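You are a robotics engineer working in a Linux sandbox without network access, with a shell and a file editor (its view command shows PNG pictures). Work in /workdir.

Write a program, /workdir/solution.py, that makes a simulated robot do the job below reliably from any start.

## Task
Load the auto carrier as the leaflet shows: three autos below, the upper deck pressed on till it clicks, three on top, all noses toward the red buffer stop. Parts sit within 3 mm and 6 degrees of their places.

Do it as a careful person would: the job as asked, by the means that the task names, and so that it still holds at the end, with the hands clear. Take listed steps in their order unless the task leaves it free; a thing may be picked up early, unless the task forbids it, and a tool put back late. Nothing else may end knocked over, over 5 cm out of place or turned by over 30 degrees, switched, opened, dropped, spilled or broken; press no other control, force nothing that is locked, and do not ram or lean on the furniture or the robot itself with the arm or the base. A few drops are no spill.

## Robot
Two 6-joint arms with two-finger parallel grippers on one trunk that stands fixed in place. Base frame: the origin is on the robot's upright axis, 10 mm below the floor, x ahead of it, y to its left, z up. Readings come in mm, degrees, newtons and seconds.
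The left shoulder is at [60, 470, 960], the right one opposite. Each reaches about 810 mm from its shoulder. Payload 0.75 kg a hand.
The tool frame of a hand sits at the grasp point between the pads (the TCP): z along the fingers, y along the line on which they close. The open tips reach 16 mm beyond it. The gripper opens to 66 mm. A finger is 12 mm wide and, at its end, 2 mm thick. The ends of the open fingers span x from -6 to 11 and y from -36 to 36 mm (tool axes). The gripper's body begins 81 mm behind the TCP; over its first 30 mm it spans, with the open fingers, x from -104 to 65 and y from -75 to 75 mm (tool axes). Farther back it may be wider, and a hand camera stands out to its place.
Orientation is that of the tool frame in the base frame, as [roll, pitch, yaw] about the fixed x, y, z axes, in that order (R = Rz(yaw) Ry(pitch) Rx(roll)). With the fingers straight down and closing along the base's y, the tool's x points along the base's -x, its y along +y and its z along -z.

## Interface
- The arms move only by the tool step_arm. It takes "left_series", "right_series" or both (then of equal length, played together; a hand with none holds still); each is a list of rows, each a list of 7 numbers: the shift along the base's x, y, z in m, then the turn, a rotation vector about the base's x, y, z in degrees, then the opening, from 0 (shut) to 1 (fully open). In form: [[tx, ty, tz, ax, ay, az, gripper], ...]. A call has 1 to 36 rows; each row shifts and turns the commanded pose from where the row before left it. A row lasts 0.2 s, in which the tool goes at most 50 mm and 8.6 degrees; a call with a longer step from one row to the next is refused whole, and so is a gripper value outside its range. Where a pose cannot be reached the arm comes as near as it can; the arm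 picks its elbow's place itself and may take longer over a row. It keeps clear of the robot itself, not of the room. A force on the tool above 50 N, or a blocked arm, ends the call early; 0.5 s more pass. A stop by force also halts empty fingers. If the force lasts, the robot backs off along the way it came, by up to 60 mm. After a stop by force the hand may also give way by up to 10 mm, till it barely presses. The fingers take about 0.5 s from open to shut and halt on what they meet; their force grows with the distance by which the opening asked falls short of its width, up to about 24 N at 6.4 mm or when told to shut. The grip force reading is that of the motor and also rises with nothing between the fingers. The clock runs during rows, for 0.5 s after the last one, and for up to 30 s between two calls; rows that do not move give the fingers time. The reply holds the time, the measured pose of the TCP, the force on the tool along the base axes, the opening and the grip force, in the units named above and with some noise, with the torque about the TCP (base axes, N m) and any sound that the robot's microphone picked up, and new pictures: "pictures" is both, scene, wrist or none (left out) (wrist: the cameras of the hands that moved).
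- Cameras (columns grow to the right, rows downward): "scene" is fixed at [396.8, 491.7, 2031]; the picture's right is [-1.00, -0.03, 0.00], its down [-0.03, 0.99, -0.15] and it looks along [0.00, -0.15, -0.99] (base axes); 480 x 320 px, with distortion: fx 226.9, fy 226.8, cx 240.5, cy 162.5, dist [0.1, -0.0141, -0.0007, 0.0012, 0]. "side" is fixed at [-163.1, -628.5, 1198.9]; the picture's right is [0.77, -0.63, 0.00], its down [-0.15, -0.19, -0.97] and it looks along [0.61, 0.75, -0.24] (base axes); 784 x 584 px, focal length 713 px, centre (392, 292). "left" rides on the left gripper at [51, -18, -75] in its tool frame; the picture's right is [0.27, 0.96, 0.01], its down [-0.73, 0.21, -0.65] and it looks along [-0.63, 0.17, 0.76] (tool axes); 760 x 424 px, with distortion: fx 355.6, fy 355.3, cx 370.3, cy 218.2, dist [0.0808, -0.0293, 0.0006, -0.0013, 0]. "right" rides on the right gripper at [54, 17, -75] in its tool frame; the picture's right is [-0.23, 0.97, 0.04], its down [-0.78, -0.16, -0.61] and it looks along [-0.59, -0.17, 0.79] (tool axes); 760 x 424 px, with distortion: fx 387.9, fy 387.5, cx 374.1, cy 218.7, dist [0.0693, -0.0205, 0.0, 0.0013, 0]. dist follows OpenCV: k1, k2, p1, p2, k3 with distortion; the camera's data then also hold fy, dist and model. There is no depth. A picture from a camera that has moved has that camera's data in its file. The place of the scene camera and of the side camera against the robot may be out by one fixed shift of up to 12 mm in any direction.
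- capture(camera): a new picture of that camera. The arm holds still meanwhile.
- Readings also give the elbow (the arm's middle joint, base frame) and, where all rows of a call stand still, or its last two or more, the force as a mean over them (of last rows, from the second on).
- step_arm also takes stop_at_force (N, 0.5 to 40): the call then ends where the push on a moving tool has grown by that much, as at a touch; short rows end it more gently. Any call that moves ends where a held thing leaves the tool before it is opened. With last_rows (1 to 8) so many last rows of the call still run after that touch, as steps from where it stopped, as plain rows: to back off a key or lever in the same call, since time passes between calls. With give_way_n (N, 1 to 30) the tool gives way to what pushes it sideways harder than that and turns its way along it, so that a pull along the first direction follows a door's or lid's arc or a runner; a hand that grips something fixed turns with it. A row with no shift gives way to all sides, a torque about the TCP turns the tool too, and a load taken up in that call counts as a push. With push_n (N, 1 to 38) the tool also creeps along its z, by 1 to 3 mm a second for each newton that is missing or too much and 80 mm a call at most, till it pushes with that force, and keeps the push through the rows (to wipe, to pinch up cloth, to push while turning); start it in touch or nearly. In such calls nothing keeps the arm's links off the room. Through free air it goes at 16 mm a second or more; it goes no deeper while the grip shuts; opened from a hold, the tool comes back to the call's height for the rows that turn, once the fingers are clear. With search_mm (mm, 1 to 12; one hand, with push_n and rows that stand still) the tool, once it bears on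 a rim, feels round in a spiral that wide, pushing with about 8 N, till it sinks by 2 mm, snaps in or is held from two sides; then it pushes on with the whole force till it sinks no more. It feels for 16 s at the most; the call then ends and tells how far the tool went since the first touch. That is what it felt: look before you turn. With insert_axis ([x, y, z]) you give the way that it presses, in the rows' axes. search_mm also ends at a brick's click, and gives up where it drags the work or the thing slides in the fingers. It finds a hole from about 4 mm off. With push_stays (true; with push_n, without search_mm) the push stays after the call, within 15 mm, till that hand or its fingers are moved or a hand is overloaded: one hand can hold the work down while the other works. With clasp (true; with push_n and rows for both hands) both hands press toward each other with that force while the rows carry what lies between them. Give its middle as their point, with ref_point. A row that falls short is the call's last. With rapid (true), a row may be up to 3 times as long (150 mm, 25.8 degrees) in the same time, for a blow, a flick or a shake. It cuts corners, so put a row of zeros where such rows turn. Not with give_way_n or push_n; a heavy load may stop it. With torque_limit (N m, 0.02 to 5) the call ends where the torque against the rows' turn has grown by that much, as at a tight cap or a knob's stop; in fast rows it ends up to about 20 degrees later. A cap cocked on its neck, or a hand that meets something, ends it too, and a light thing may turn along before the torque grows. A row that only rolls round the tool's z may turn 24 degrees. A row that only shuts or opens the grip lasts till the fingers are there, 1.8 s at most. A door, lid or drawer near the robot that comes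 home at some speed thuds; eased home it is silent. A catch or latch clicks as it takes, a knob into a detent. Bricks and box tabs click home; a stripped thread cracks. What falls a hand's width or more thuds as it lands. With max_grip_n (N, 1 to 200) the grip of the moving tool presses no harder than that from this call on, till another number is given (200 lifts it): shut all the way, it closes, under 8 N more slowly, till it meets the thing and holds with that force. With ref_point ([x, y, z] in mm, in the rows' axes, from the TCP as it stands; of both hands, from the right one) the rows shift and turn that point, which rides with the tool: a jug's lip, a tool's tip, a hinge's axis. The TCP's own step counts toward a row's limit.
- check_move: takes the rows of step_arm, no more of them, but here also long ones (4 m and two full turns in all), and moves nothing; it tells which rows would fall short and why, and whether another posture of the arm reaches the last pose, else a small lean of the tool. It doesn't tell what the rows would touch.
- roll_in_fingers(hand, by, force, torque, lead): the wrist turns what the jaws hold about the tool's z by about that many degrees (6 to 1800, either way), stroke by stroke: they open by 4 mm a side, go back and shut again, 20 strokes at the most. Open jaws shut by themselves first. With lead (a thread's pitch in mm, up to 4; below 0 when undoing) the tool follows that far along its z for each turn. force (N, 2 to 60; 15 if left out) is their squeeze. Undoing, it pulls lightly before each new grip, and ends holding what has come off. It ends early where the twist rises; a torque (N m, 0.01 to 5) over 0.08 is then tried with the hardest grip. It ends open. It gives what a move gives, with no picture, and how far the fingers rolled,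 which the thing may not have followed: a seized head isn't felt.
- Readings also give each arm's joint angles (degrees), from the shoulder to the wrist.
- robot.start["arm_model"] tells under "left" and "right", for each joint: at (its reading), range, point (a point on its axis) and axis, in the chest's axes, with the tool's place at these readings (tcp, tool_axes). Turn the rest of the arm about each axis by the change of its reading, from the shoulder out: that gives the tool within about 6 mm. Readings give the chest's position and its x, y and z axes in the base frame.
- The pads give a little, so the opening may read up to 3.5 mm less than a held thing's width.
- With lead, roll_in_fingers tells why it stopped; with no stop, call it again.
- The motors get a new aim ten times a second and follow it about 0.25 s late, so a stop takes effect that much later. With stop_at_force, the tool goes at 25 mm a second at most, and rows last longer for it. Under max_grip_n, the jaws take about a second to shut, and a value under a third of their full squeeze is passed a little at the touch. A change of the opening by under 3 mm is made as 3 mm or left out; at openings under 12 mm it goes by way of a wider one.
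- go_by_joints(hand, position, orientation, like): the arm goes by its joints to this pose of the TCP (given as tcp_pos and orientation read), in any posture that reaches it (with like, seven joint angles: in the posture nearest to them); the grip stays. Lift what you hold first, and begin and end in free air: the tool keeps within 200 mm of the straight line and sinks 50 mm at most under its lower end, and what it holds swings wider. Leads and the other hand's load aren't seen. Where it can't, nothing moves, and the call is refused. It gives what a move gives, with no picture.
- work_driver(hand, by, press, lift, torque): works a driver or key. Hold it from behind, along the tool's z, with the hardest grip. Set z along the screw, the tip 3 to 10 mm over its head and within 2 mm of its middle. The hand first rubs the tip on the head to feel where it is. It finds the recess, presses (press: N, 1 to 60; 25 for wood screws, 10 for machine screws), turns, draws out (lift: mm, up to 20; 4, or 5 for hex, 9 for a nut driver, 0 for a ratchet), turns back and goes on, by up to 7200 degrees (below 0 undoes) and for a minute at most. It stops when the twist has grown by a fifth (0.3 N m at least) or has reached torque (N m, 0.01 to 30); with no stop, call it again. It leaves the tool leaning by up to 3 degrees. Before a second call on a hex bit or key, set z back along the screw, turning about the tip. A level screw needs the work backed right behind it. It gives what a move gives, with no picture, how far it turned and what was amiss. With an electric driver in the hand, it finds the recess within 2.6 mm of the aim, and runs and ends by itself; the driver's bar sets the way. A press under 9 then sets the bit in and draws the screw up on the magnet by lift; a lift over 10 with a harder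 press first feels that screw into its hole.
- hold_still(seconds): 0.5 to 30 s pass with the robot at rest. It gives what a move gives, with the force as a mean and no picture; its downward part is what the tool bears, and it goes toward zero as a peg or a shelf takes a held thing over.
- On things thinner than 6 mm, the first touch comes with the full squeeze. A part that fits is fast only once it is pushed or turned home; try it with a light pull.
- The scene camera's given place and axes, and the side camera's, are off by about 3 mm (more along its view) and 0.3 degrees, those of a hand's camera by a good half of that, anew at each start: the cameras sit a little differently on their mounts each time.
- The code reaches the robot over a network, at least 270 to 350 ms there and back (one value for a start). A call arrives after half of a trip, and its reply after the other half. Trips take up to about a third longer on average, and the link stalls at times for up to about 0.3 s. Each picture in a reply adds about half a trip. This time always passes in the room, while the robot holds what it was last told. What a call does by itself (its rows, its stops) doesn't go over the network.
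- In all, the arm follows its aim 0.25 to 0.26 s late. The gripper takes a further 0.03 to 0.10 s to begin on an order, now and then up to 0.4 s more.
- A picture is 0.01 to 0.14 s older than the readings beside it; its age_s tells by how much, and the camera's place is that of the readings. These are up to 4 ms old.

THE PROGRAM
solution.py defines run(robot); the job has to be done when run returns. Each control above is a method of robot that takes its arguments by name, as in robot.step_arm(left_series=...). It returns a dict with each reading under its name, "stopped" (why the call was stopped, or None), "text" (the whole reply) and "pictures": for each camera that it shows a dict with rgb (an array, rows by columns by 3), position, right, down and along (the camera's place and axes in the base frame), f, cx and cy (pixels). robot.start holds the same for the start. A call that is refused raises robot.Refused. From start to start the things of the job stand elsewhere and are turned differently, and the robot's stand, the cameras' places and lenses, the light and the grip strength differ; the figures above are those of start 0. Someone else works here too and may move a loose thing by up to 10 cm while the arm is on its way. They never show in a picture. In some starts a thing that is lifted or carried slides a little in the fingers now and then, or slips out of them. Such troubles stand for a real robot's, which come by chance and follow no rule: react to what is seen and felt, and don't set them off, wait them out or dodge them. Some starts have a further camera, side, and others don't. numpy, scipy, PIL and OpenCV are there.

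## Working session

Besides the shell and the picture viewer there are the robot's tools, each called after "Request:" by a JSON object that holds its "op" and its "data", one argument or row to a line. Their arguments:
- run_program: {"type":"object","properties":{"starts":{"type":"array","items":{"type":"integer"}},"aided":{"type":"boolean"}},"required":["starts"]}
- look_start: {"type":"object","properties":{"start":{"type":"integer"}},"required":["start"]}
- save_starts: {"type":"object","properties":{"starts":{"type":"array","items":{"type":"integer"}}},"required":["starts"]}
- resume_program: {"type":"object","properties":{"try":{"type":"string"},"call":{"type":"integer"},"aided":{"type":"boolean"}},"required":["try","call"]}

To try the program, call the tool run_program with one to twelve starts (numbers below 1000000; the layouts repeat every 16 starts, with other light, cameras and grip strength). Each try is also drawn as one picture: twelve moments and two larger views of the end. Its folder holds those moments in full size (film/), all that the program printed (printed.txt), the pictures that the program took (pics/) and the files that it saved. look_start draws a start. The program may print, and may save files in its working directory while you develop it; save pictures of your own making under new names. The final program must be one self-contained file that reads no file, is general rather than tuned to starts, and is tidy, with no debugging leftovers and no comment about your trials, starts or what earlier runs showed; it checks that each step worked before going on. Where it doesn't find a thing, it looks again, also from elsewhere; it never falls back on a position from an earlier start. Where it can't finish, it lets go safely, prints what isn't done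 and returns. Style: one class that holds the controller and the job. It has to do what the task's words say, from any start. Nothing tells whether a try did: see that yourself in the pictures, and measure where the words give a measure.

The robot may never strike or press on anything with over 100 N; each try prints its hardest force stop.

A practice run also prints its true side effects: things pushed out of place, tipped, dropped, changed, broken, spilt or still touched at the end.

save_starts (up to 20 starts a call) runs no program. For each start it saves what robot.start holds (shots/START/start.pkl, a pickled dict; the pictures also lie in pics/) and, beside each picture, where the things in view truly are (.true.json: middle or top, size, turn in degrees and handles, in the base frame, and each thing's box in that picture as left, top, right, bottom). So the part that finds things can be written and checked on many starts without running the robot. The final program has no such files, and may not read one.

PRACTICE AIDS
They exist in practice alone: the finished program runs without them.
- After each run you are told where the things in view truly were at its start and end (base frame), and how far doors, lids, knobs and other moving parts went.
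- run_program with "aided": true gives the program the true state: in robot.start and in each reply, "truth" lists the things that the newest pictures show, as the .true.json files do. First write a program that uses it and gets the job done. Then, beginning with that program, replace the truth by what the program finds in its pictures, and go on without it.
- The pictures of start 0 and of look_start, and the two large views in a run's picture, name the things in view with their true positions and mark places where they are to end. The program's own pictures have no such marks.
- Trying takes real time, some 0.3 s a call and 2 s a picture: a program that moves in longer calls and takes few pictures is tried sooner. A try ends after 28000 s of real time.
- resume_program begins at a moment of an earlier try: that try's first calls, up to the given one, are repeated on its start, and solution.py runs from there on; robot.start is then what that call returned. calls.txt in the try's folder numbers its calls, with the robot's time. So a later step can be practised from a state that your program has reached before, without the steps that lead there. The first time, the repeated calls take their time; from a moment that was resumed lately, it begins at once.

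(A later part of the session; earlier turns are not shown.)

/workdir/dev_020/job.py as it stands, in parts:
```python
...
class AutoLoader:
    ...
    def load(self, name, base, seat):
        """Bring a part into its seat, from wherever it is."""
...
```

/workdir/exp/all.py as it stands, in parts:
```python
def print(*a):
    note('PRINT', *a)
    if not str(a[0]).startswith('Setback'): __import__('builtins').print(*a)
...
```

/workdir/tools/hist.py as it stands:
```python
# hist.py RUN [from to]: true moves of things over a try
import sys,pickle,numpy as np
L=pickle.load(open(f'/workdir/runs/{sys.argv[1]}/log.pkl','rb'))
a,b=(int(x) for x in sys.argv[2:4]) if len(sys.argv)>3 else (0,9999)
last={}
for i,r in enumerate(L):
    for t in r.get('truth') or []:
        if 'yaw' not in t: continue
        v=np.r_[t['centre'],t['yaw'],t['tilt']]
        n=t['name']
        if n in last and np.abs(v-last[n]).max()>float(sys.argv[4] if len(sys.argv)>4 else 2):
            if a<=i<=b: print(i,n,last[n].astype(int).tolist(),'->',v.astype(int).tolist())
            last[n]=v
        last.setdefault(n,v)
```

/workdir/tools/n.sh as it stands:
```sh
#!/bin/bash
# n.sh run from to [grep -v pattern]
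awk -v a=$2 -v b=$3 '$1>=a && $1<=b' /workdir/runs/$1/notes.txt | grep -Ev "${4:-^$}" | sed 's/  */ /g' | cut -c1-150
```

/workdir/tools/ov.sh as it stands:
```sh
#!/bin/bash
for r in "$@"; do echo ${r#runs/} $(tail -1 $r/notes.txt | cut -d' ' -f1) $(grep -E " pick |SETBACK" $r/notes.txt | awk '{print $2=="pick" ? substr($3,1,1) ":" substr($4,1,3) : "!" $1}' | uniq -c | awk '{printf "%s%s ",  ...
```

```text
truly, parts that move: sliding door of the long model boxcar slides from 0 (shut) to 24 (open) mm: 0 at the start, 0 to 0 on the way, 0 at the end; plain end truck of the long model boxcar turns from -15 (shut) to 15 (open) degrees: 0 at the start, 0 to 0 on the way, 0 at the end; tweezer leg turns from 0 (shut) to 3 (open) degrees: -0 at the start, -0 to -0 on the way, -0 at the end; brake end truck of the long model boxcar turns from -15 (shut) to 15 (open) degrees: -0 at the start, -0 to -0 on the way, 0 at the end; outer plain end wheelset of the long model boxcar turns from 0 (shut) to 360 (open) degrees: 0 at the start, 0 to 0.1 on the way, 0.1 at the end; inner plain end wheelset of the long model boxcar turns from 0 (shut) to 360 (open) degrees: 0.1 at the start, 0.1 to 0.1 on the way, 0.1 at the end
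The carrier is loaded.
calls 288 pics 79 real 750 cpu 77

start 62: the program ran to its end; ended at 723 s after 319 calls; force stops 0; side effects: none; picture: runs/020_start62/film.png
truly, at the start (base frame, mm): auto carrier middle [468.0, 225.0, 826.0], turned -5.0 degrees; red model coupe middle [321.0, -71.0, 817.0], turned -41.0 degrees; orange model wagon middle [321.0, -150.0, 819.0], turned 46.0 degrees; yellow model pickup middle [362.0, -230.0, 819.0], turned -156.0 degrees; blue model van middle [300.0, -236.0, 819.0], turned 109.0 degrees; white model coupe middle [339.0, 28.0, 818.0], turned 26.0 degrees; teal model wagon middle [388.0, -14.0, 819.0], turned -85.0 degrees; upper deck middle [482.0, -59.0, 824.0], turned -117.0 degrees; board of autos middle [398.0, -120.0, 808.0], turned -96.0 degrees; sliding door of the long model boxcar middle [626.0, 219.0, 839.0], slid to 0.0 (shut 0.0, open 26.0); plain end truck of the long model boxcar middle [633.0, 150.0, 815.0], turned to 0.0 degrees (shut -15.0, open 15.0); long model boxcar middle [642.0, 216.0, 835.0], turned -98.0 degrees; model auto transporter middle [591.0, -229.0, 893.0], turned -97.0 degrees; roofwalk model boxcar middle [677.0, 196.0, 834.0], turned -98.0 degrees; tweezer leg middle [595.0, -75.0, 810.0], turned to -0.0 degrees (shut 0.0, open 3.0); brake end truck of the long model boxcar middle [652.0, 283.0, 815.0], turned to 0.0 degrees (shut -15.0, open 15.0)
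truly, at the end (base frame, mm): auto carrier middle [469.0, 225.0, 826.0], turned -5.0 degrees; red model coupe middle [399.0, 231.0, 848.0], turned -6.0 degrees; orange model wagon middle [468.0, 219.0, 850.0], turned -6.0 degrees; yellow model pickup middle [537.0, 218.0, 849.0], turned -6.0 degrees; blue model van middle [399.0, 232.0, 869.0], turned -6.0 degrees; white model coupe middle [468.0, 225.0, 870.0], turned -6.0 degrees; teal model wagon middle [537.0, 217.0, 871.0], turned -6.0 degrees; upper deck middle [468.0, 225.0, 853.0], turned -6.0 degrees; board of autos middle [398.0, -120.0, 808.0], turned -97.0 degrees; model auto transporter middle [591.0, -229.0, 893.0], turned -97.0 degrees; kit box lid middle [531.0, -510.0, 852.0], turned -63.0 degrees; kit box middle [531.0, -510.0, 834.0], turned -63.0 degrees; painting stand middle [591.0, -229.0, 859.0], turned -97.0 degrees; resin floor casting middle [662.0, -305.0, 807.0], turned -101.0 degrees
truly, parts that move: sliding door of the long model boxcar slides from 0 (shut) to 26 (open) mm: 0 at the start, 0 to 0 on the way, 0 at the end; plain end truck of the long model boxcar turns from -15 (shut) to 15 (open) degrees: 0 at the start, 0 to 0 on the way, 0 at the end; tweezer leg turns from 0 (shut) to 3 (open) degrees: -0 at the start, -0 to -0 on the way, -0 at the end; brake end truck of the long model boxcar turns from -15 (shut) to 15 (open) degrees: 0 at the start, 0 to 0 on the way, 0 at the end; outer brake end wheelset of the long model boxcar turns from 0 (shut) to 360 (open) degrees: 0 at the start, -0.1 to 0 on the way, 0 at the end; outer brake end wheelset of the roofwalk model box turns from 0 (shut) to 360 (open) degrees: 0 at the start, -0.1 to 0.1 on the way, 0.1 at the end
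The carrier is loaded.
calls 319 pics 84 real 842 cpu 80

start 63: the program ran to its end; ended at 680 s after 298 calls; force stops 0; side effects: none; picture: runs/020_start63/film.png
truly, at the start (base frame, mm): auto carrier middle [543.0, 137.0, 813.0], turned 21.0 degrees; red model coupe middle [455.0, -123.0, 806.0], turned 95.0 degrees; teal model wagon middle [409.0, -15.0, 806.0], turned 23.0 degrees; yellow model pickup middle [380.0, -133.0, 806.0], turned 78.0 degrees; blue model van middle [488.0, -17.0, 806.0], turned -157.0 degrees; white model coupe middle [424.0, -213.0, 806.0], turned -82.0 degrees; orange model wagon middle [371.0, -204.0, 806.0], turned 71.0 degrees; upper deck middle [514.0, -156.0, 810.0], turned -114.0 degrees; board of autos middle [449.0, -135.0, 795.0], turned -107.0 degrees; model auto transporter middle [620.0, -262.0, 890.0], turned -114.0 degrees; painting stand middle [620.0, -262.0, 852.0], turned -114.0 degrees; tweezer leg middle [649.0, -129.0, 797.0], turned to -0.0 degrees (shut 0.0, open 3.0); steel tweezers middle [656.0, -130.0, 793.0], turned 171.0 degrees; rod tube stopper middle [708.0, -72.0, 800.0], turned -7.0 degrees; sliding door of the long model boxcar middle [703.0, 157.0, 824.0], slid to -0.0 (shut 0.0, open 24.0)
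truly, at the end (base frame, mm): auto carrier middle [551.0, 129.0, 813.0], turned 21.0 degrees; red model coupe middle [484.0, 104.0, 835.0], turned 21.0 degrees; teal model wagon middle [551.0, 129.0, 836.0], turned 21.0 degrees; yellow model pickup middle [617.0, 155.0, 837.0], turned 21.0 degrees; blue model van middle [485.0, 103.0, 857.0], turned 21.0 degrees; white model coupe middle [551.0, 129.0, 858.0], turned 21.0 degrees; orange model wagon middle [617.0, 155.0, 859.0], turned 21.0 degrees; upper deck middle [551.0, 129.0, 841.0], turned 21.0 degrees; board of autos middle [449.0, -133.0, 795.0], turned -108.0 degrees; model auto transporter middle [620.0, -262.0, 890.0], turned -114.0 degrees; painting stand middle [620.0, -262.0, 852.0], turned -114.0 degrees; kit box lid middle [578.0, -579.0, 839.0], turned -65.0 degrees
truly, parts that move: tweezer leg turns from 0 (shut) to 3 (open) degrees: -0 at the start, -0 to -0 on the way, -0 at the end; sliding door of the long model boxcar slides from 0 (shut) to 24 (open) mm: -0 at the start, -0 to -0 on the way, 0 at the end; brake end truck of the long model boxcar turns from -15 (shut) to 15 (open) degrees: -0 at the start, -0 to -0 on the way, -0 at the end; plain end truck of the long model boxcar turns from -15 (shut) to 15 (open) degrees: 0 at the start, 0 to 0.7 on the way, 0.7 at the end; inner plain end wheelset of the long model boxcar turns from 0 (shut) to 360 (open) degrees: 0 at the start, 0 to 0 on the way, 0 at the end; outer plain end wheelset of the long model boxcar turns from 0 (shut) to 360 (open) degrees: 0 at the start, -0.4 to 0.1 on the way, -0.4 at the end
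The carrier is loaded.
calls 298 pics 78 real 774 cpu 76

start 64: the program ran to its end; ended at 547 s after 232 calls; force stops 0; side effects: none; picture: runs/020_start64/film.png
truly, at the start (base frame, mm): auto carrier middle [455.0, 220.0, 833.0], turned -134.0 degrees; red model coupe middle [410.0, -77.0, 824.0], turned -50.0 degrees; teal model wagon middle [473.0, -16.0, 824.0], turned -115.0 degrees; yellow model pickup middle [403.0, -151.0, 824.0], turned 81.0 degrees; blue model van middle [441.0, -183.0, 824.0], turned 70.0 degrees; white model coupe middle [391.0, 32.0, 822.0], turned -70.0 degrees; orange model wagon middle [477.0, 53.0, 822.0], turned -46.0 degrees; upper deck middle [544.0, -156.0, 830.0], turned -71.0 degrees; board of autos middle [468.0, -82.0, 813.0], turned -81.0 degrees; sliding door of the long model boxcar middle [603.0, 300.0, 842.0], slid to -0.0 (shut 0.0, open 24.0); long model boxcar middle [619.0, 303.0, 838.0], turned -79.0 degrees; model auto transporter middle [681.0, -150.0, 910.0], turned -74.0 degrees; plain end truck of the long model boxcar middle [631.0, 240.0, 819.0], turned to 0.0 degrees (shut -15.0, open 15.0); brake end truck of the long model boxcar middle [607.0, 365.0, 819.0], turned to -0.0 degrees (shut -15.0, open 15.0); roofwalk model boxcar middle [658.0, 295.0, 838.0], turned -79.0 degrees; painting stand middle [681.0, -150.0, 871.0], turned -74.0 degrees
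truly, at the end (base frame, mm): auto carrier middle [455.0, 221.0, 833.0], turned -134.0 degrees; red model coupe middle [509.0, 275.0, 859.0], turned -135.0 degrees; teal model wagon middle [454.0, 220.0, 858.0], turned -134.0 degrees; yellow model pickup middle [401.0, 165.0, 857.0], turned -135.0 degrees; blue model van middle [508.0, 276.0, 883.0], turned -135.0 degrees; white model coupe middle [455.0, 220.0, 882.0], turned -135.0 degrees; orange model wagon middle [400.0, 165.0, 881.0], turned -134.0 degrees; upper deck middle [454.0, 220.0, 863.0], turned 46.0 degrees; board of autos middle [471.0, -79.0, 813.0], turned -81.0 degrees; long model boxcar middle [619.0, 303.0, 838.0], turned -79.0 degrees; model auto transporter middle [681.0, -150.0, 910.0], turned -74.0 degrees
truly, parts that move: sliding door of the long model boxcar slides from 0 (shut) to 24 (open) mm: -0 at the start, -0 to -0 on the way, -0 at the end; plain end truck of the long model boxcar turns from -15 (shut) to 15 (open) degrees: 0 at the start, 0 to 0 on the way, 0 at the end; brake end truck of the long model boxcar turns from -15 (shut) to 15 (open) degrees: -0 at the start, -0 to -0 on the way, -0 at the end; tweezer leg turns from 0 (shut) to 3 (open) degrees: -0 at the start, -0 to -0 on the way, -0 at the end; outer plain end wheelset of the roofwalk model box turns from 0 (shut) to 360 (open) degrees: 0 at the start, 0 to 0 on the way, 0 at the end; outer brake end wheelset of the heavily chipped mo turns from 0 (shut) to 360 (open) degrees: 0 at the start, 0 to 0 on the way, 0 at the end; inner brake end wheelset of the long model boxcar turns from 0 (shut) to 360 (open) degrees: 0 at the start, 0 to 0 on the way, 0 at the end; outer plain end wheelset of the long model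 boxcar turns from 0 (shut) to 360 (open) degrees: 0 at the start, 0 to 0 on the way, 0 at the end
The carrier is loaded.
calls 232 pics 64 real 630 cpu 70

start 65: the program ran to its end; ended at 547 s after 243 calls; force stops 0; side effects: none; picture: runs/020_start65/film.png
truly, at the start (base frame, mm): auto carrier middle [538.0, 337.0, 824.0], turned -103.0 degrees; red model coupe middle [411.0, -3.0, 819.0], turned -16.0 degrees; orange model wagon middle [432.0, 76.0, 819.0], turned 78.0 degrees; yellow model pickup middle [384.0, 60.0, 819.0], turned 95.0 degrees; blue model van middle [379.0, -56.0, 819.0], turned 66.0 degrees; white model coupe middle [411.0, -155.0, 819.0], turned -172.0 degrees; teal model wagon middle [453.0, -122.0, 819.0], turned -15.0 degrees; upper deck middle [500.0, 0.0, 823.0], turned 93.0 degrees; board of autos middle [439.0, -27.0, 808.0], turned -85.0 degrees; model auto transporter middle [608.0, -166.0, 898.0], turned -104.0 degrees; painting stand middle [608.0, -166.0, 862.0], turned -104.0 degrees; sliding door of the long model boxcar middle [655.0, 284.0, 838.0], slid to 0.0 (shut 0.0, open 25.0); long model boxcar middle [671.0, 282.0, 834.0], turned -97.0 degrees; plain end truck of the long model boxcar middle [664.0, 219.0, 815.0], turned to 0.0 degrees (shut -15.0, open 15.0); tweezer leg middle [694.0, -8.0, 810.0], turned to -0.0 degrees (shut 0.0, open 3.0); brake end truck of the long model boxcar middle [679.0, 346.0, 815.0], turned to -0.0 degrees (shut -15.0, open 15.0)
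truly, at the end (base frame, mm): auto carrier middle [539.0, 337.0, 824.0], turned -103.0 degrees; red model coupe middle [555.0, 403.0, 846.0], turned -103.0 degrees; orange model wagon middle [539.0, 337.0, 846.0], turned -104.0 degrees; yellow model pickup middle [523.0, 271.0, 846.0], turned -103.0 degrees; blue model van middle [553.0, 403.0, 867.0], turned -103.0 degrees; white model coupe middle [538.0, 337.0, 867.0], turned -103.0 degrees; teal model wagon middle [524.0, 271.0, 867.0], turned -103.0 degrees; upper deck middle [539.0, 337.0, 851.0], turned -103.0 degrees; model auto transporter middle [608.0, -166.0, 898.0], turned -104.0 degrees; kit box lid middle [574.0, -489.0, 853.0], turned -77.0 degrees; kit box middle [574.0, -489.0, 834.0], turned -77.0 degrees; board of autos middle [439.0, -26.0, 808.0], turned -85.0 degrees; painting stand middle [608.0, -166.0, 862.0], turned -104.0 degrees
truly, parts that move: sliding door of the long model boxcar slides from 0 (shut) to 25 (open) mm: 0 at the start, 0 to 0 on the way, 0 at the end; plain end truck of the long model boxcar turns from -15 (shut) to 15 (open) degrees: 0 at the start, 0 to 0 on the way, 0 at the end; tweezer leg turns from 0 (shut) to 3 (open) degrees: -0 at the start, -0 to -0 on the way, -0 at the end; brake end truck of the long model boxcar turns from -15 (shut) to 15 (open) degrees: -0 at the start, -0 to -0 on the way, -0 at the end; outer plain end wheelset of the long model boxcar turns from 0 (shut) to 360 (open) degrees: 0 at the start, 0 to 0 on the way, 0 at the end; outer plain end wheelset of the roofwalk model box turns from 0 (shut) to 360 (open) degrees: 0 at the start, 0 to 0 on the way, 0 at the end; outer brake end wheelset of the long model boxcar turns from 0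 (shut) to 360 (open) degrees: 0 at the start, 0 to 0 on the way, 0 at the end; inner brake end wheelset of the long model boxcar turns from 0 (shut) to 360 (open) degrees: 0 at the start, 0 to 0 on the way, 0 at the end
The carrier is loaded.
calls 243 pics 67 real 586 cpu 63

start 66: the program ran to its end; ended at 783 s after 332 calls; force stops 0; side effects: none; picture: runs/020_start66/film.png
truly, at the start (base frame, mm): auto carrier middle [468.0, 168.0, 822.0], turned -94.0 degrees; red model coupe middle [519.0, -276.0, 816.0], turned 179.0 degrees; orange model wagon middle [510.0, -186.0, 816.0], turned 113.0 degrees; yellow model pickup middle [460.0, -230.0, 816.0], turned 111.0 degrees; blue model van middle [439.0, -89.0, 816.0], turned 43.0 degrees; white model coupe middle [501.0, -71.0, 816.0], turned 129.0 degrees; teal model wagon middle [449.0, -159.0, 816.0], turned 37.0 degrees; upper deck middle [572.0, -147.0, 821.0], turned 100.0 degrees; board of autos middle [511.0, -157.0, 805.0], turned -80.0 degrees; model auto transporter middle [770.0, -266.0, 898.0], turned -92.0 degrees; tweezer leg middle [728.0, -82.0, 806.0], turned to -0.0 degrees (shut 0.0, open 3.0)
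truly, at the end (base frame, mm): auto carrier middle [468.0, 168.0, 822.0], turned -94.0 degrees; red model coupe middle [473.0, 242.0, 846.0], turned -94.0 degrees; orange model wagon middle [468.0, 168.0, 846.0], turned -95.0 degrees; yellow model pickup middle [463.0, 94.0, 846.0], turned -94.0 degrees; blue model van middle [473.0, 242.0, 869.0], turned -95.0 degrees; white model coupe middle [469.0, 168.0, 869.0], turned -94.0 degrees; teal model wagon middle [462.0, 94.0, 869.0], turned -94.0 degrees; upper deck middle [468.0, 168.0, 851.0], turned 86.0 degrees; board of autos middle [510.0, -159.0, 805.0], turned -80.0 degrees; auto carrier leaflet middle [377.0, 598.0, 931.0], turned -80.0 degrees
truly, parts that move: tweezer leg turns from 0 (shut) to 3 (open) degrees: -0 at the start, -0 to -0 on the way, -0 at the end; sliding door of the long model boxcar slides from 0 (shut) to 24 (open) mm: 0 at the start, 0 to 0 on the way, 0 at the end; brake end truck of the long model boxcar turns from -15 (shut) to 15 (open) degrees: -0 at the start, -0 to -0 on the way, -0 at the end; plain end truck of the long model boxcar turns from -15 (shut) to 15 (open) degrees: 0 at the start, 0 to 0 on the way, 0 at the end; outer brake end wheelset of the long model boxcar turns from 0 (shut) to 360 (open) degrees: 0 at the start, 0 to 0 on the way, 0 at the end; inner brake end wheelset of the long model boxcar turns from 0 (shut) to 360 (open) degrees: 0 at the start, 0 to 0 on the way, 0 at the end; inner plain end wheelset of the long model boxcar turns from 0 (shut) to 360 (open) degrees: 0 at the start, 0 to 0 on the way, 0 at the end; outer plain end wheelset of the long model boxcar turns from 0 (shut) to 360 (open) degrees: 0 at the start, 0 to 0 on the way, 0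 at the end
The carrier is loaded.
calls 332 pics 84 real 871 cpu 89
```

```bash
cd /workdir; export OMP_NUM_THREADS=1 OPENBLAS_NUM_THREADS=1; cat > tools/end.py <<'E'
# end.py runs/...: parts that are off their seats at the end of aided tries
import sys,pickle,numpy as np
for run in sys.argv[1:]:
    L=pickle.load(open(run+'/log.pkl','rb'));T={};out=[]
    for r in L:
        for t in r.get('truth') or []: T[t['name']]=t
    c=T['auto carrier'];s=c['size'][0]/300;a=np.radians(c['yaw'])
    for n,t in T.items():
        if n=='upper deck' or n.split()[-1] in ('coupe','wagon','van','pickup') and n.split()[1]=='model':
            d=np.subtract(t['centre'],c['centre']);x=d[0]*np.cos(a)+d[1]*np.sin(a);y=-d[0]*np.sin(a)+d[1]*np.cos(a);x-=72*s*round(x/72/s);w=(t['yaw']-c['yaw']+90)%180-90
            if np.hypot(x,y)>2.2 or abs(w)>2 or t['tilt']-c['tilt']>(0 if 'deck' in n else 1): out.append('%s x%.1f y%.1f w%d t%d/%d'%(n.split()[0],x,y,w,t['tilt'],c['tilt']))
    if out: print(run[5:],'; '.join(out))
E
python3 tools/end.py runs/018_* runs/019_* runs/020_* | cut -c1-160; tools/ov.sh runs/020_*; python3 tools/hist.py 020_start62 60 400 1.5 | grep -E "orange|deck" | sed 's/ model//;s/\[.*->//' | tr '\n' ' '
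```

```text
018_start40 blue x-34.9 y70.1 w17 t0/0; white x37.4 y77.3 w24 t0/0; teal x-9.7 y-60.9 w63 t0/0
019_start53 yellow x19.2 y-1.5 w4 t13/0; blue x-18.2 y147.0 w-71 t0/0; white x-7.4 y140.3 w75 t0/0; orange x14.8 y207.7 w-67 t0/0; upper x-13.2 y146.7 w-81 t180
020_start55 blue x1.3 y1.0 w3 t5/0
020_start57 blue x1.1 y-1.0 w-2 t5/0
020_start60 white x-1.0 y-2.0 w-1 t0/0; teal x-0.1 y-3.4 w-1 t0/0
020_start62 orange x-0.5 y-6.1 w-1 t13/1; teal x-0.9 y-2.0 w-1 t1/1
020_start53 345 r:red l:red l:tea l:yel r:dec l:dec r:blu l:blux2 !217 l:blu r:whi l:whi r:ora l:ora
020_start55 266 r:red l:red !44 l:red l:ora r:yel l:yel r:dec l:dec r:blu l:blu r:whi l:whi l:tea
020_start57 272 r:red l:red r:tea l:tea r:yel l:yel r:dec l:dec r:blu l:blu l:whi l:ora
020_start58 300 r:red l:red r:ora l:ora r:yel l:yel r:dec l:dec l:blu r:whi l:whi r:tea l:tea
020_start59 252 r:red l:red l:tea r:yel l:yel l:dec l:blu r:whi l:whi l:ora
020_start60 272 l:red r:ora l:ora l:yel r:dec l:dec r:blu l:blu r:whi l:whi l:tea !249 l:tea
020_start61 288 l:red r:ora l:ora r:yel l:yel r:dec l:dec l:blu r:whi l:whi r:tea l:tea
020_start62 319 l:red r:ora l:ora r:yel l:yel r:dec l:dec r:blu l:blu l:whi l:teax2
020_start63 298 r:red l:red l:tea r:yel l:yel r:dec l:dec r:blu l:blu r:whi l:whi r:ora l:ora
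020_start64 232 l:red r:tea !50 l:tea r:yel l:yel r:dec l:dec r:blu l:blu l:whi l:ora
020_start65 243 l:red l:ora l:yel !67 l:yel l:dec l:blu r:whi l:whi r:tea l:tea
020_start66 332 r:red l:red r:ora !64 r:ora l:ora r:yel l:yel r:dec l:dec r:blu l:blu r:whi l:whi r:tea l:tea
60 orange wagon  [346, 91, 828, -150, 0] 61 orange wagon  [346, 91, 819, -149, 0] 62 orange wagon  [346, 91, 813, -149, 0] 75 orange wagon  [466, 224, 881, -6, 1] 77 orange wagon  [467, 225, 863, -4, 1] 78 orange wagon  [468, 225, 855, -4, 1] 80 orange wagon  [468, 224, 851, -6, 2] 81 orange wagon  [467, 225, 855, -6, 2] 85 orange wagon  [470, 226, 852, -7, 2] 86 orange wagon  [468, 226, 854, -7, 3] 88 orange wagon  [469, 226, 851, -7, 3] 89 orange wagon  [468, 225, 848, -5, 1] 148 upper deck  [399, 0, 863, -90, 0] 150 upper deck  [401, 0, 863, -90, 0] 162 upper deck  [425, 35, 955, 22, 13] 163 upper deck  [448, 317, 879, -5, 4] 165 upper deck  [469, 226, 866, -5, 3] 166 upper deck  [468, 225, 861, -5, 4] 167 upper deck  [467, 225, 859, -5, 4] 169 upper deck  [468, 226, 860, -5, 7] 171 orange wagon  [467, 220, 851, -5, 6] 171 upper deck  [467, 220, 859, -5, 8] 172 orange wagon  [468, 219, 851, -6, 14] 172 upper deck  [469, 227, 860, -5, 8] 175 upper deck  [467, 228, 858, -5, 9] 176 upper deck  [468, 228, 860, -5, 9] 179 upper deck  [468, 224, 859, -5, 9] 180 upper deck  [468, 226, 860, -5, 9] 183 upper deck  [470, 226, 858, -5, 8] 184 upper deck  [468, 227, 860, -5, 9] 186 upper deck  [468, 225, 859, -5, 8] 191 upper deck  [468, 225, 854, -6, 1] 
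```

```bash
cd /workdir; export OMP_NUM_THREADS=1 OPENBLAS_NUM_THREADS=1; grep "pick left deck" runs/020_start62/notes.txt | sed 's/  */ /g'; tools/n.sh 020_start62 156 174 "drive right" | cut -c1-84; for s in 55 57 60 62; do grep -E "seated\? (blue|deck)|push|heard" runs/020_start$s/notes.txt | sed "s/  */ /g;s/^/$s:/" | grep -Ev "^5[57].*(push|heard|deck)|^6.*blue"; done
```

```text
150 pick left deck 1.86 side 0 roll (0, 0) [18. 0. 14.41] lean 25.00 46
156 drive left 1 [400.95 27.74 876.33] err [ 0.44 0.38 0.37 -0.12 -0.19 0.07]
157 gripped 32.30 32.85 [18.35 0. 14.81]
163 drive left 51 [419.06 319.56 895.54] err [-0.84 -0.7 0.59 -0.04 -0.07 -0.08]
164 hold 1 0.70 0.73 236 [ 1.54 0.83 -3.81 1.9 -4.93 0.27]
164 see carrier 1 0.55 0.68 93 [-0.19 0.1 -0.45 0.33 -0.64 0.37] 
165 drive left 10 [436.98 227.19 880.9 ] err [ 0.9 -0.31 0.36 -0.17 0.18 0.2 ]
166 drive left 1 [436.98 227.19 874.9 ] err [-0.3 -0.91 0.54 -0.05 0.04 0.02]
167 drive left 1 [436.98 227.19 874.9 ] err [-0.38 -0.24 -0.74 0.18 -0.03 -0.4 ]
168 hold 1 0.72 0.73 253 [ 0.01 1.41 0.02 3.45 -0.03 -0.15]
168 miss [-0.05 0.77 2.93 -0.05 2.61 3.54]
169 drive left 1 [436.94 226.75 874.88] err [-0.38 0.02 -0.18 -0.37 -0.08 0.01]
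170 hold 1 0.79 0.73 279 [ 0.04 0.66 0.16 1.93 -0.1 0.07]
170 miss [-0.19 0.7 3.85 -0.19 0.15 4.49]
171 drive left 2 [436.9 226.46 870.15] err [-0.47 -6.46 3.07 -1.03 -0.62 -0.4 ]
171 miss [-0.44 6.45 1.74 -0.42 7.8 4.29]
172 drive left 1 [436.9 226.46 874.65] err [ 0.76 0.2 -0.14 -0.31 0.15 -0.01]
173 hold 1 0.77 0.76 288 [ 0.14 0.15 -0.18 0.42 -0.37 0.04]
173 miss [-1.04 -0.36 4.18 -1.04 -0.73 2.77]
174 drive left 2 [436.85 226.42 870.14] err [ 2.64 0.8 3.55 -0.42 -0.31 0.25]
174 miss [-2.79 -0.51 2.54 -2.78 -1.47 3.77]
55:205 seated? blue [ 0.86 0.04 -0.19 1.93 -2.18 2.14]
55:263 seated? blue [ 0.21 0.09 -0.6 0.13 -0.17 1.61]
57:228 seated? blue [ 1.85 -0.57 0.92 -5.13 -1.28 -2.13]
57:269 seated? blue [-0.79 -0.97 -0.24 0.02 -0.07 -2.92]
60:156 seated? deck [-0.1 0.79 0.93 0.51 -0.22 -1.24]
60:162 push 8 [ 2.49 -0.21 -1.58 -0.16 -0.46 0.03]
60:163 text heard: snap
60:163 push 16 [ 2.78 -0.23 -1.67 -0.28 -0.62 0.02]
62:194 seated? deck [-0.03 1.05 1.77 2.22 -0.13 -0.4 ]
62:199 push 8 [ 0.6 -0.14 -1.36 -0.38 -0.51 -0.03]
62:200 push 16 [ 0.8 -0.31 -1.57 -0.39 -0.61 -0.02]
62:201 text heard: snap
62:201 push 23 [ 0.91 -0.09 -2.77 -0.38 -0.61 -0.01]
```

```bash
cd /workdir; wc -l dev/*.py solution.py; sed -n 1,330p dev/job.py
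```

```text
   226 dev/arms.py
   113 dev/geom.py
    10 dev/head.py
   983 dev/job.py
   107 dev/leaflet.py
    89 dev/models.py
   275 dev/vision.py
  1850 solution.py
  3653 total
from arms import *
# ---- BEGIN
# --------------------------------------------------------------- the job

GRIP_FORCE = 18
GRIP_TOLERANCE = (2, 1.2, 1.3, 1.5, 2, 1.5)
HOVER = 3.5
# By kind of part and the side that it lies on: where the fingertips go (y, z), the width between
# them, and the roll at which the part is put down. A fallen part tips on from that roll by itself.
GRASPS = {("auto", 0): (0, 2.5, 21.8, 0), ("auto", 90): (0, 9.6, 13.0, 37), ("auto", 180): (0, 6.8, 21.8, 124),
          ("deck", 0): (0, 15, 34.2, 0), ("deck", 90): (9, 21.5, 9.4, 28)}
NUDGED = (3, 3, 0.7, 0.4, 0.4, 1.5)
PARKED = {"left": hand_pose((290, 300, 1100), -20), "right": hand_pose((290, -320, 1040), 20)}
LEAFLET_VIEWS = [hand_pose((x, y, 1100), yaw, lean) for x, y, yaw, lean in (
    (290, 400, 50, -15), (270, 470, 35, -20), (280, 400, 75, -15), (240, 460, 60, -20),
    (280, 530, 10, -18), (330, 430, 25, -15), (300, 340, 55, -20))]
CLUTTER = shape([("white", [(x, y - back, z) for x, y in ends
                            for back, z in ((0, 0), (0, 60), (28, 128), (240, 128), (240, 0))])
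                 for ends in (((-200, -60), (200, -60)), ((-230, 10), (-100, -75)))])


class AutoLoader:
    """Drives both arms, keeps track of the parts and loads the carrier."""

    def __init__(self, robot):
        self.robot = robot
        self.left, self.right = self.arms = [new_arm(hand, robot.start) for hand in ("left", "right")]
        self.left.other, self.right.other = self.right, self.left
        self.scale = 1.0
        self.table = 800.0
        self.things = {}
        self.stays = []
        self.last_seen = {}
        self.loaded = {}
        self.clicked = False
        self.upset = False
        self.setbacks = 0
        self.fixtures = {}
        self.page = None
        self.ground = None
        self.take_readings(robot.start)

    # ------------------------------------------------------------ moving

    def take_readings(self, reply):
        for arm in self.arms:
            arm.joints = backward(arm, read_pose(reply, arm.hand), np.array(reply[arm.hand + "_joint angles"])[JOINTS])
            arm.width = reply[arm.hand + "_gripper_width"]
        self.clicked |= any(sound in str(reply.get("heard")) for sound in ("snap", "click"))
        for line in reply["text"].splitlines():  #DEV
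            if not line.startswith(("left", "right", "chest", "time_s", "stopped")): note("text", line[:200])  #DEV

    def tool(self, arm):
        return forward(arm, arm.joints + arm.offsets)[0]

    def send(self, arm, steps, **options):
        """Run these shifts and turns of the command, up to a stop."""
        rows = []
        for step in steps:
            parts = 1 + int(max(norm(step[:3]) / 48, norm(step[3:]) / 8.5))
            rows += [[*(step[:3] / parts / 1000).tolist(), *(step[3:] / parts).tolist(),
                      float(arm.opening / OPEN)]] * parts
        for first in range(0, len(rows), 36):
            reply = self.robot.step_arm(**{arm.hand + "_series": rows[first:first + 36]}, **options)
            self.take_readings(reply)
            if reply["stopped"]:
                note("stopped", reply["stopped"])  #DEV
                arm.command = command_for(arm, arm.joints, 0)
                doubt_play(arm)
                break
        if arm.held:
            self.put(arm.held, self.tool(arm) @ arm.hold)
            if arm.width < 4:
                name, arm.held = arm.held, None
                self.forget(name)
                self.last_seen[name][2, 3] = self.rest_height(name) + 35
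                raise RuntimeError(f"the {title(name)} has slipped out of the fingers")
        return reply

    def drive(self, arm, *goals, pace=12, free=True, swing=60):
        """Take the tool through these true poses, leading each joint by its sag and dead band.

        No joint may turn by more than swing from one pose to the next.
        """
        way = [arm.joints + arm.offsets]
        for goal in goals:
            joints = posture(arm, goal)
            if joints is None or np.abs(joints - way[-1]).max() > swing:
                raise RuntimeError(f"the {arm.hand} arm does not reach {goal[:3, 3].round()}")
            way += between(arm, way[-1], joints, pace)
        steps = []
        for a, b in zip(way, way[1:]):
            command = command_for(arm, b - arm.offsets, np.clip((b - a) / 0.1, -1, 1))
            steps.append(gap(arm.command, command))
            arm.command = command
        reply = self.send(arm, steps + [np.zeros(6)])
        if free and not reply["stopped"]:
            went = way[-1] - way[-2] if len(steps) > 3 else arm.joints + arm.offsets - way[0]
            learn_play(arm, went, np.abs(way[-1] - way[0])[1:5].max())
        note("drive", arm.hand, len(steps), goals[-1][:3, 3], "err", gap(goals[-1], self.tool(arm)))  #DEV
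        return reply

    def settle(self, arm, goal, tolerance):
        """Bring the tool to within a tolerance (along and about its axes) of a goal close by; False if held back."""
        shortfall = np.zeros(3)
        for attempt in range(8):
            self.drive(arm, goal)
            miss = twist(inv(goal) @ self.tool(arm))
            if np.all(np.abs(miss) < np.multiply(tolerance, 1 + attempt / 6)):
                break
            shortfall += miss[:3]
            if norm(shortfall) > 12:
                self.relax(arm)
                doubt_play(arm)
                return False
        return True

    def relax(self, arm):
        """Stop pressing on whatever the tool touches."""
        command = command_for(arm, arm.joints, 0)
        step, arm.command = gap(arm.command, command), command
        self.send(arm, [step / 2] * 2)

    def set_opening(self, arm, opening):
        arm.opening = opening
        self.send(arm, [np.zeros(6)] * (3 if opening else 6), max_grip_n=GRIP_FORCE)

    def bulk(self, name):
        return bulk(name, round(self.scale, 2))

    def room(self, body, T, spared, margin=0):
        """How far a body at pose T is from the fixtures and, less a margin, from all parts but one."""
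        gaps = [distance(body, T, *fixture) for fixture in self.fixtures.values()]
        gaps += [distance(body, T, self.bulk(name), thing.pose) - margin
                 for name, thing in self.things.items() if name != spared]
        return min(gaps, default=np.inf)

    def apart(self, arm, hand, T):
        """How far an arm's hand at pose T is from the other hand."""
        return distance(hand, T, bulk("hand", OPEN), self.tool(arm.other))

    def passable(self, arm, route):
        """Whether the hand and its load keep clear of everything on the way through these poses."""
        postures = [posture(arm, T) for T in route]
        if any(joints is None for joints in postures):
            return False
        hand = bulk("hand", round(max(arm.width, arm.opening)))
        bodies = [(hand, np.eye(4))] + ([(self.bulk(arm.held), arm.hold)] if arm.held else [])
        for first, last in zip(postures, postures[1:]):
            for joints in between(arm, first, last, 25):
                T = forward(arm, joints)[0]
                if self.apart(arm, hand, T) < 12 or any(
                        self.room(body, T @ U, arm.held, 15) < 0 or self.trespasses(body, T @ U) for body, U in bodies):
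                    return False
        return True

    def outside(self, points):
        """How far these points lie outside the ground on which the job's parts were found."""
        return (points[..., :2] @ self.ground[:, :2].T + self.ground[:, 2]).max(-1)

    def trespasses(self, body, T):
        """Whether a body at pose T is low over the rest of the table, where other things stand."""
        points = apply(T, body.spots[::3])
        return self.ground is not None and np.any((self.outside(points) > 30) & (points[:, 2] < self.table + 75))

    def travel(self, arm, goal):
        """Go up, across and down to a goal, by the lowest free way."""
        arm.parked = False
        here = self.tool(arm)
        for height in (50, 70, 90, 115, 150, 200, 250, 300):
            first, last = (raised(arm, T, self.table + height) for T in (here, goal))
            hub = (330, arm.points[1, 1] / 4, max(first[2, 3], last[2, 3]))
            for stops in ([], [(first[:3, 3], last)], [(last[:3, 3], first)], [(hub, first), (hub, last)]):
                route = [first, *(raised(arm, shift(*place) @ scaled(T, 0), 0) for place, T in stops), last]
                if self.passable(arm, route) and akin(arm, last, goal):
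                    if self.drive(arm, *route, goal, pace=35, swing=360)["stopped"]:
                        raise RuntimeError(f"the {arm.hand} arm was stopped on its way")
                    return
        raise RuntimeError(f"the {arm.hand} hand has no free way")

    def park(self, arm):
        if not arm.parked and not arm.held:
            self.travel(arm, PARKED[arm.hand])
            arm.parked = True

    # ------------------------------------------------------------ seeing

    def snap(self, arm):
        """A new picture from a hand camera, with the fingers masked out."""
        picture = self.robot.capture(camera=arm.hand)["pictures"][arm.hand]
        arm.joints = backward(arm, camera_pose(picture) @ inv(arm.mount), arm.joints)
        view = develop(picture)
        if arm.width > OPEN - 2 and len(arm.mount_errors) < 7:
            learn_mount(arm, view)
        view.arm, view.joints = arm, arm.joints
        view.pose, tool, _ = true_camera(arm, arm.joints)
        view.clear &= 1 - outline(view, fingers(arm.width), inv(view.pose) @ tool, 4)
        view.clear[:8] = 0
        view.fits = []  #DEV
        shot(view)  #DEV
        return view

    def in_view(self, view, T):
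        """A pose in the base frame as one in the camera's frame and in the parts' nominal size."""
        return scaled(inv(view.pose) @ T, 1 / self.scale)

    def in_base(self, view, T):
        return view.pose @ scaled(T, self.scale)

    def rest_height(self, name):
        return self.table + (35.0 if name == "carrier" else 5.5) * self.scale

    def riders(self, name, T):
        """The poses of the parts that are loaded on one at pose T."""
        return {rider: T @ seat for rider, (base, seat) in self.loaded.items() if base == name}

    def unhidden(self, view, name, T):
        """The pixels in which neither the fingers nor the other parts hide a part at pose T."""
        clear = view.clear.copy()
        own = outline(view, BODIES[name], self.in_view(view, T))
        poses = {other: thing.pose for other, thing in self.things.items() if other != name}
        for other, U in (poses | self.riders(name, T)).items():
            U = self.in_view(view, U)
            if U[2, 3] < 20:
                continue
            cover = outline(view, BODIES[other], U, 3)
            rows, columns = (a[::1 + len(a) // 100] for a in np.nonzero(own & cover))
            if len(rows):
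                mine = cast(BODIES[name], *rays_through(view, self.in_view(view, T), columns, rows))[0]
                theirs = cast(BODIES[other], *rays_through(view, U, columns, rows))[0]
                both = np.isfinite(mine + theirs)
                if 2 * (theirs < mine)[both].sum() > both.sum():
                    clear &= 1 - cover
        return clear

    def match(self, view, name, guess, doubt, clear, slack):
        """Fit a part to the picture from a guess that may be some slack (mm) off, and rate the fit."""
        guess = self.in_view(view, guess)
        reach = int(np.clip(slack * view.K[0, 0] / norm(guess[:3, 3]), 5, 26))
        found = fit(view, BODIES[name], guess, doubt, clear, (reach, reach // 2 + 2, 4, 3))
        found.paint = agreement(view, BODIES[name], found.pose, clear)
        found.shown = showing(view, BODIES[name], found.pose)
        found.score = found.share * found.paint * min(found.count / 50, 1)
        found.merit = found.score * found.count ** 0.5
        return found

    def search(self, view, name, radius, side):
        """Fits of a part, lying on this side, at its likeliest poses around the place where it was last seen."""
        if held := view.arm.held:
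            cover = outline(view, BODIES[held], self.in_view(view, self.things[held].pose), 8)
            view = amended(view, clear=view.clear & (1 - cover))
        last = self.things[name].pose if name in self.things else self.last_seen[name]
        heights = [last[2, 3]] + [self.rest_height(name)] * bool(abs(last[2, 3] - self.rest_height(name)) > 10)
        guesses = [guess for z in heights for guess in likely_poses(
            view, BODIES[name], np.append(last[:2, 3], z), radius, self.scale, 3 if side else 4, side)]

        def fitted(guess):
            if name in AUTOS:
                return self.match(view, name, guess, (6, 6, 12, 6, 6, 8), view.clear, 6)
            return self.match(view, name, guess, (12, 12, 15, 5, 5, 5), self.unhidden(view, name, guess), 10)

        if name in AUTOS:
            fits = [fitted(guess @ turn(z=flip)) for guess in guesses for flip in (0, 180)]
        else:
            fits = [fitted(shift(*nearer * (view.pose - guess)[:3, 3]) @ facing(guess, last))
                    for guess in guesses for nearer in (-0.06, 0, 0.06)]
            fits.sort(key=lambda found: -found.merit)
            fits += [fitted(self.in_base(view, found.pose @ shift(bay))) for found in fits[:1] for bay in BAYS]
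        lowest = self.rest_height(name) - (80 if self.ground is None else 22)
        return [found for found in fits if found.shown > 0.55 and self.in_base(view, found.pose)[2, 3] > lowest]

    def sight(self, view, name, radius=0):
        """A part's pose by this picture, or None. With a radius, it is also sought that far from where it was.

        A fit at the expected pose is believed more readily than one elsewhere, and rules out
        those that differ from it mainly in depth.
        """
        thing, fits, confirmed = self.things.get(name), [], False
        if thing and showing(view, BODIES[name], self.in_view(view, thing.pose)) > (0.4 if name in AUTOS else 0.15):
            if self.ground is None:
                doubt, slack = (12, 12, 12, 4, 4, 4), 10
            else:
                doubt, slack = ((3, 3, 2, 4, 4, 4) if name in AUTOS else (2, 2, 1, 0.7, 0.7, 1.5)), 4
            mix_ups = [turn(z=180)] if name in AUTOS else [shift(bay * self.scale) for bay in BAYS if bay]
            guesses = [thing.pose] + [thing.pose @ mix_up for mix_up in mix_ups if radius]
            fits = [self.match(view, name, T, doubt, self.unhidden(view, name, T), slack) for T in guesses]
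            if self.ground is not None and norm(gap(thing.pose, self.in_base(view, fits[0].pose))) < 9:
                fits[0].score += 0.07
                confirmed = fits[0].score > 0.3
            fits[0].merit *= 1.15
        elif thing and self.ground is not None:
            return None
        if radius and not (fits and fits[0].score > 0.48):
            for side in (0, 90, 180) if self.upset and name != "carrier" else (0,):
                fits += self.search(view, name, radius, side)
        if confirmed:
            fits = [found for found in fits if not in_line(fits[0].pose, found.pose)]
        found = max(fits, key=lambda found: found.merit, default=None)
        self.fits = fits  #DEV
        if found: note("  see", name, len(fits), "%.2f %.2f %d" % (found.share, found.paint, found.count), gap(thing.pose, self.in_base(view, found.pose)) if thing else twist(self.in_base(view, found.pose))[:3].round(), side_of(self.in_base(view, found.pose)) or "")  #DEV
        if found: view.fits.append((name, found.pose))  #DEV
        if found is None or found.score < 0.25:
            return None
        self.enter(view, name, found)
        return self.in_base(view, found.pose)

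    def forget(self, name):
        self.last_seen[name] = self.things.pop(name).pose.copy()

    def put(self, name, T, doubt=(100,) * 6):
        """Note that a part has come to a new pose, give or take a doubt along and about the base's axes."""
        grounded = self.ground is None or name == "carrier"
        level = grounded or abs(T[2, 3] - self.rest_height(name)) < 9 and tilt(T) < 4
        self.things[name] = Record(name=name, pose=T, anchor=T, doubt=np.array(doubt), sightings=[],
                                   grounded=grounded, level=level)
        for rider, U in self.riders(name, T).items():
            self.put(rider, U, NUDGED)

    def enter(self, view, name, found):
        """Add a fit to the sightings of a part. If it does not agree with them, the part has moved."""
        wobble = inv(axes(found.pose)) @ lever(found.pose[:3, 3]) * np.repeat([0.3, 0.2], 3)
        spread = (12 if name == "carrier" else 3) * inv(found.info + 1e-3 * np.eye(6)) + wobble @ wobble.T
        sighting = Record(arm=view.arm, joints=view.joints, eye=view.pose[:3, 3], pose=found.pose,
                          weight=np.linalg.cholesky(inv(spread)).T, misfit=0.0)
        T = self.in_base(view, found.pose)
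        leap = 60 if self.ground is None else 20 if name == "carrier" else 8
        if name not in self.things or np.abs(gap(self.things[name].pose, T)).max() > leap:
            self.put(name, T)
        thing = self.things[name]
        if not thing.sightings:
```

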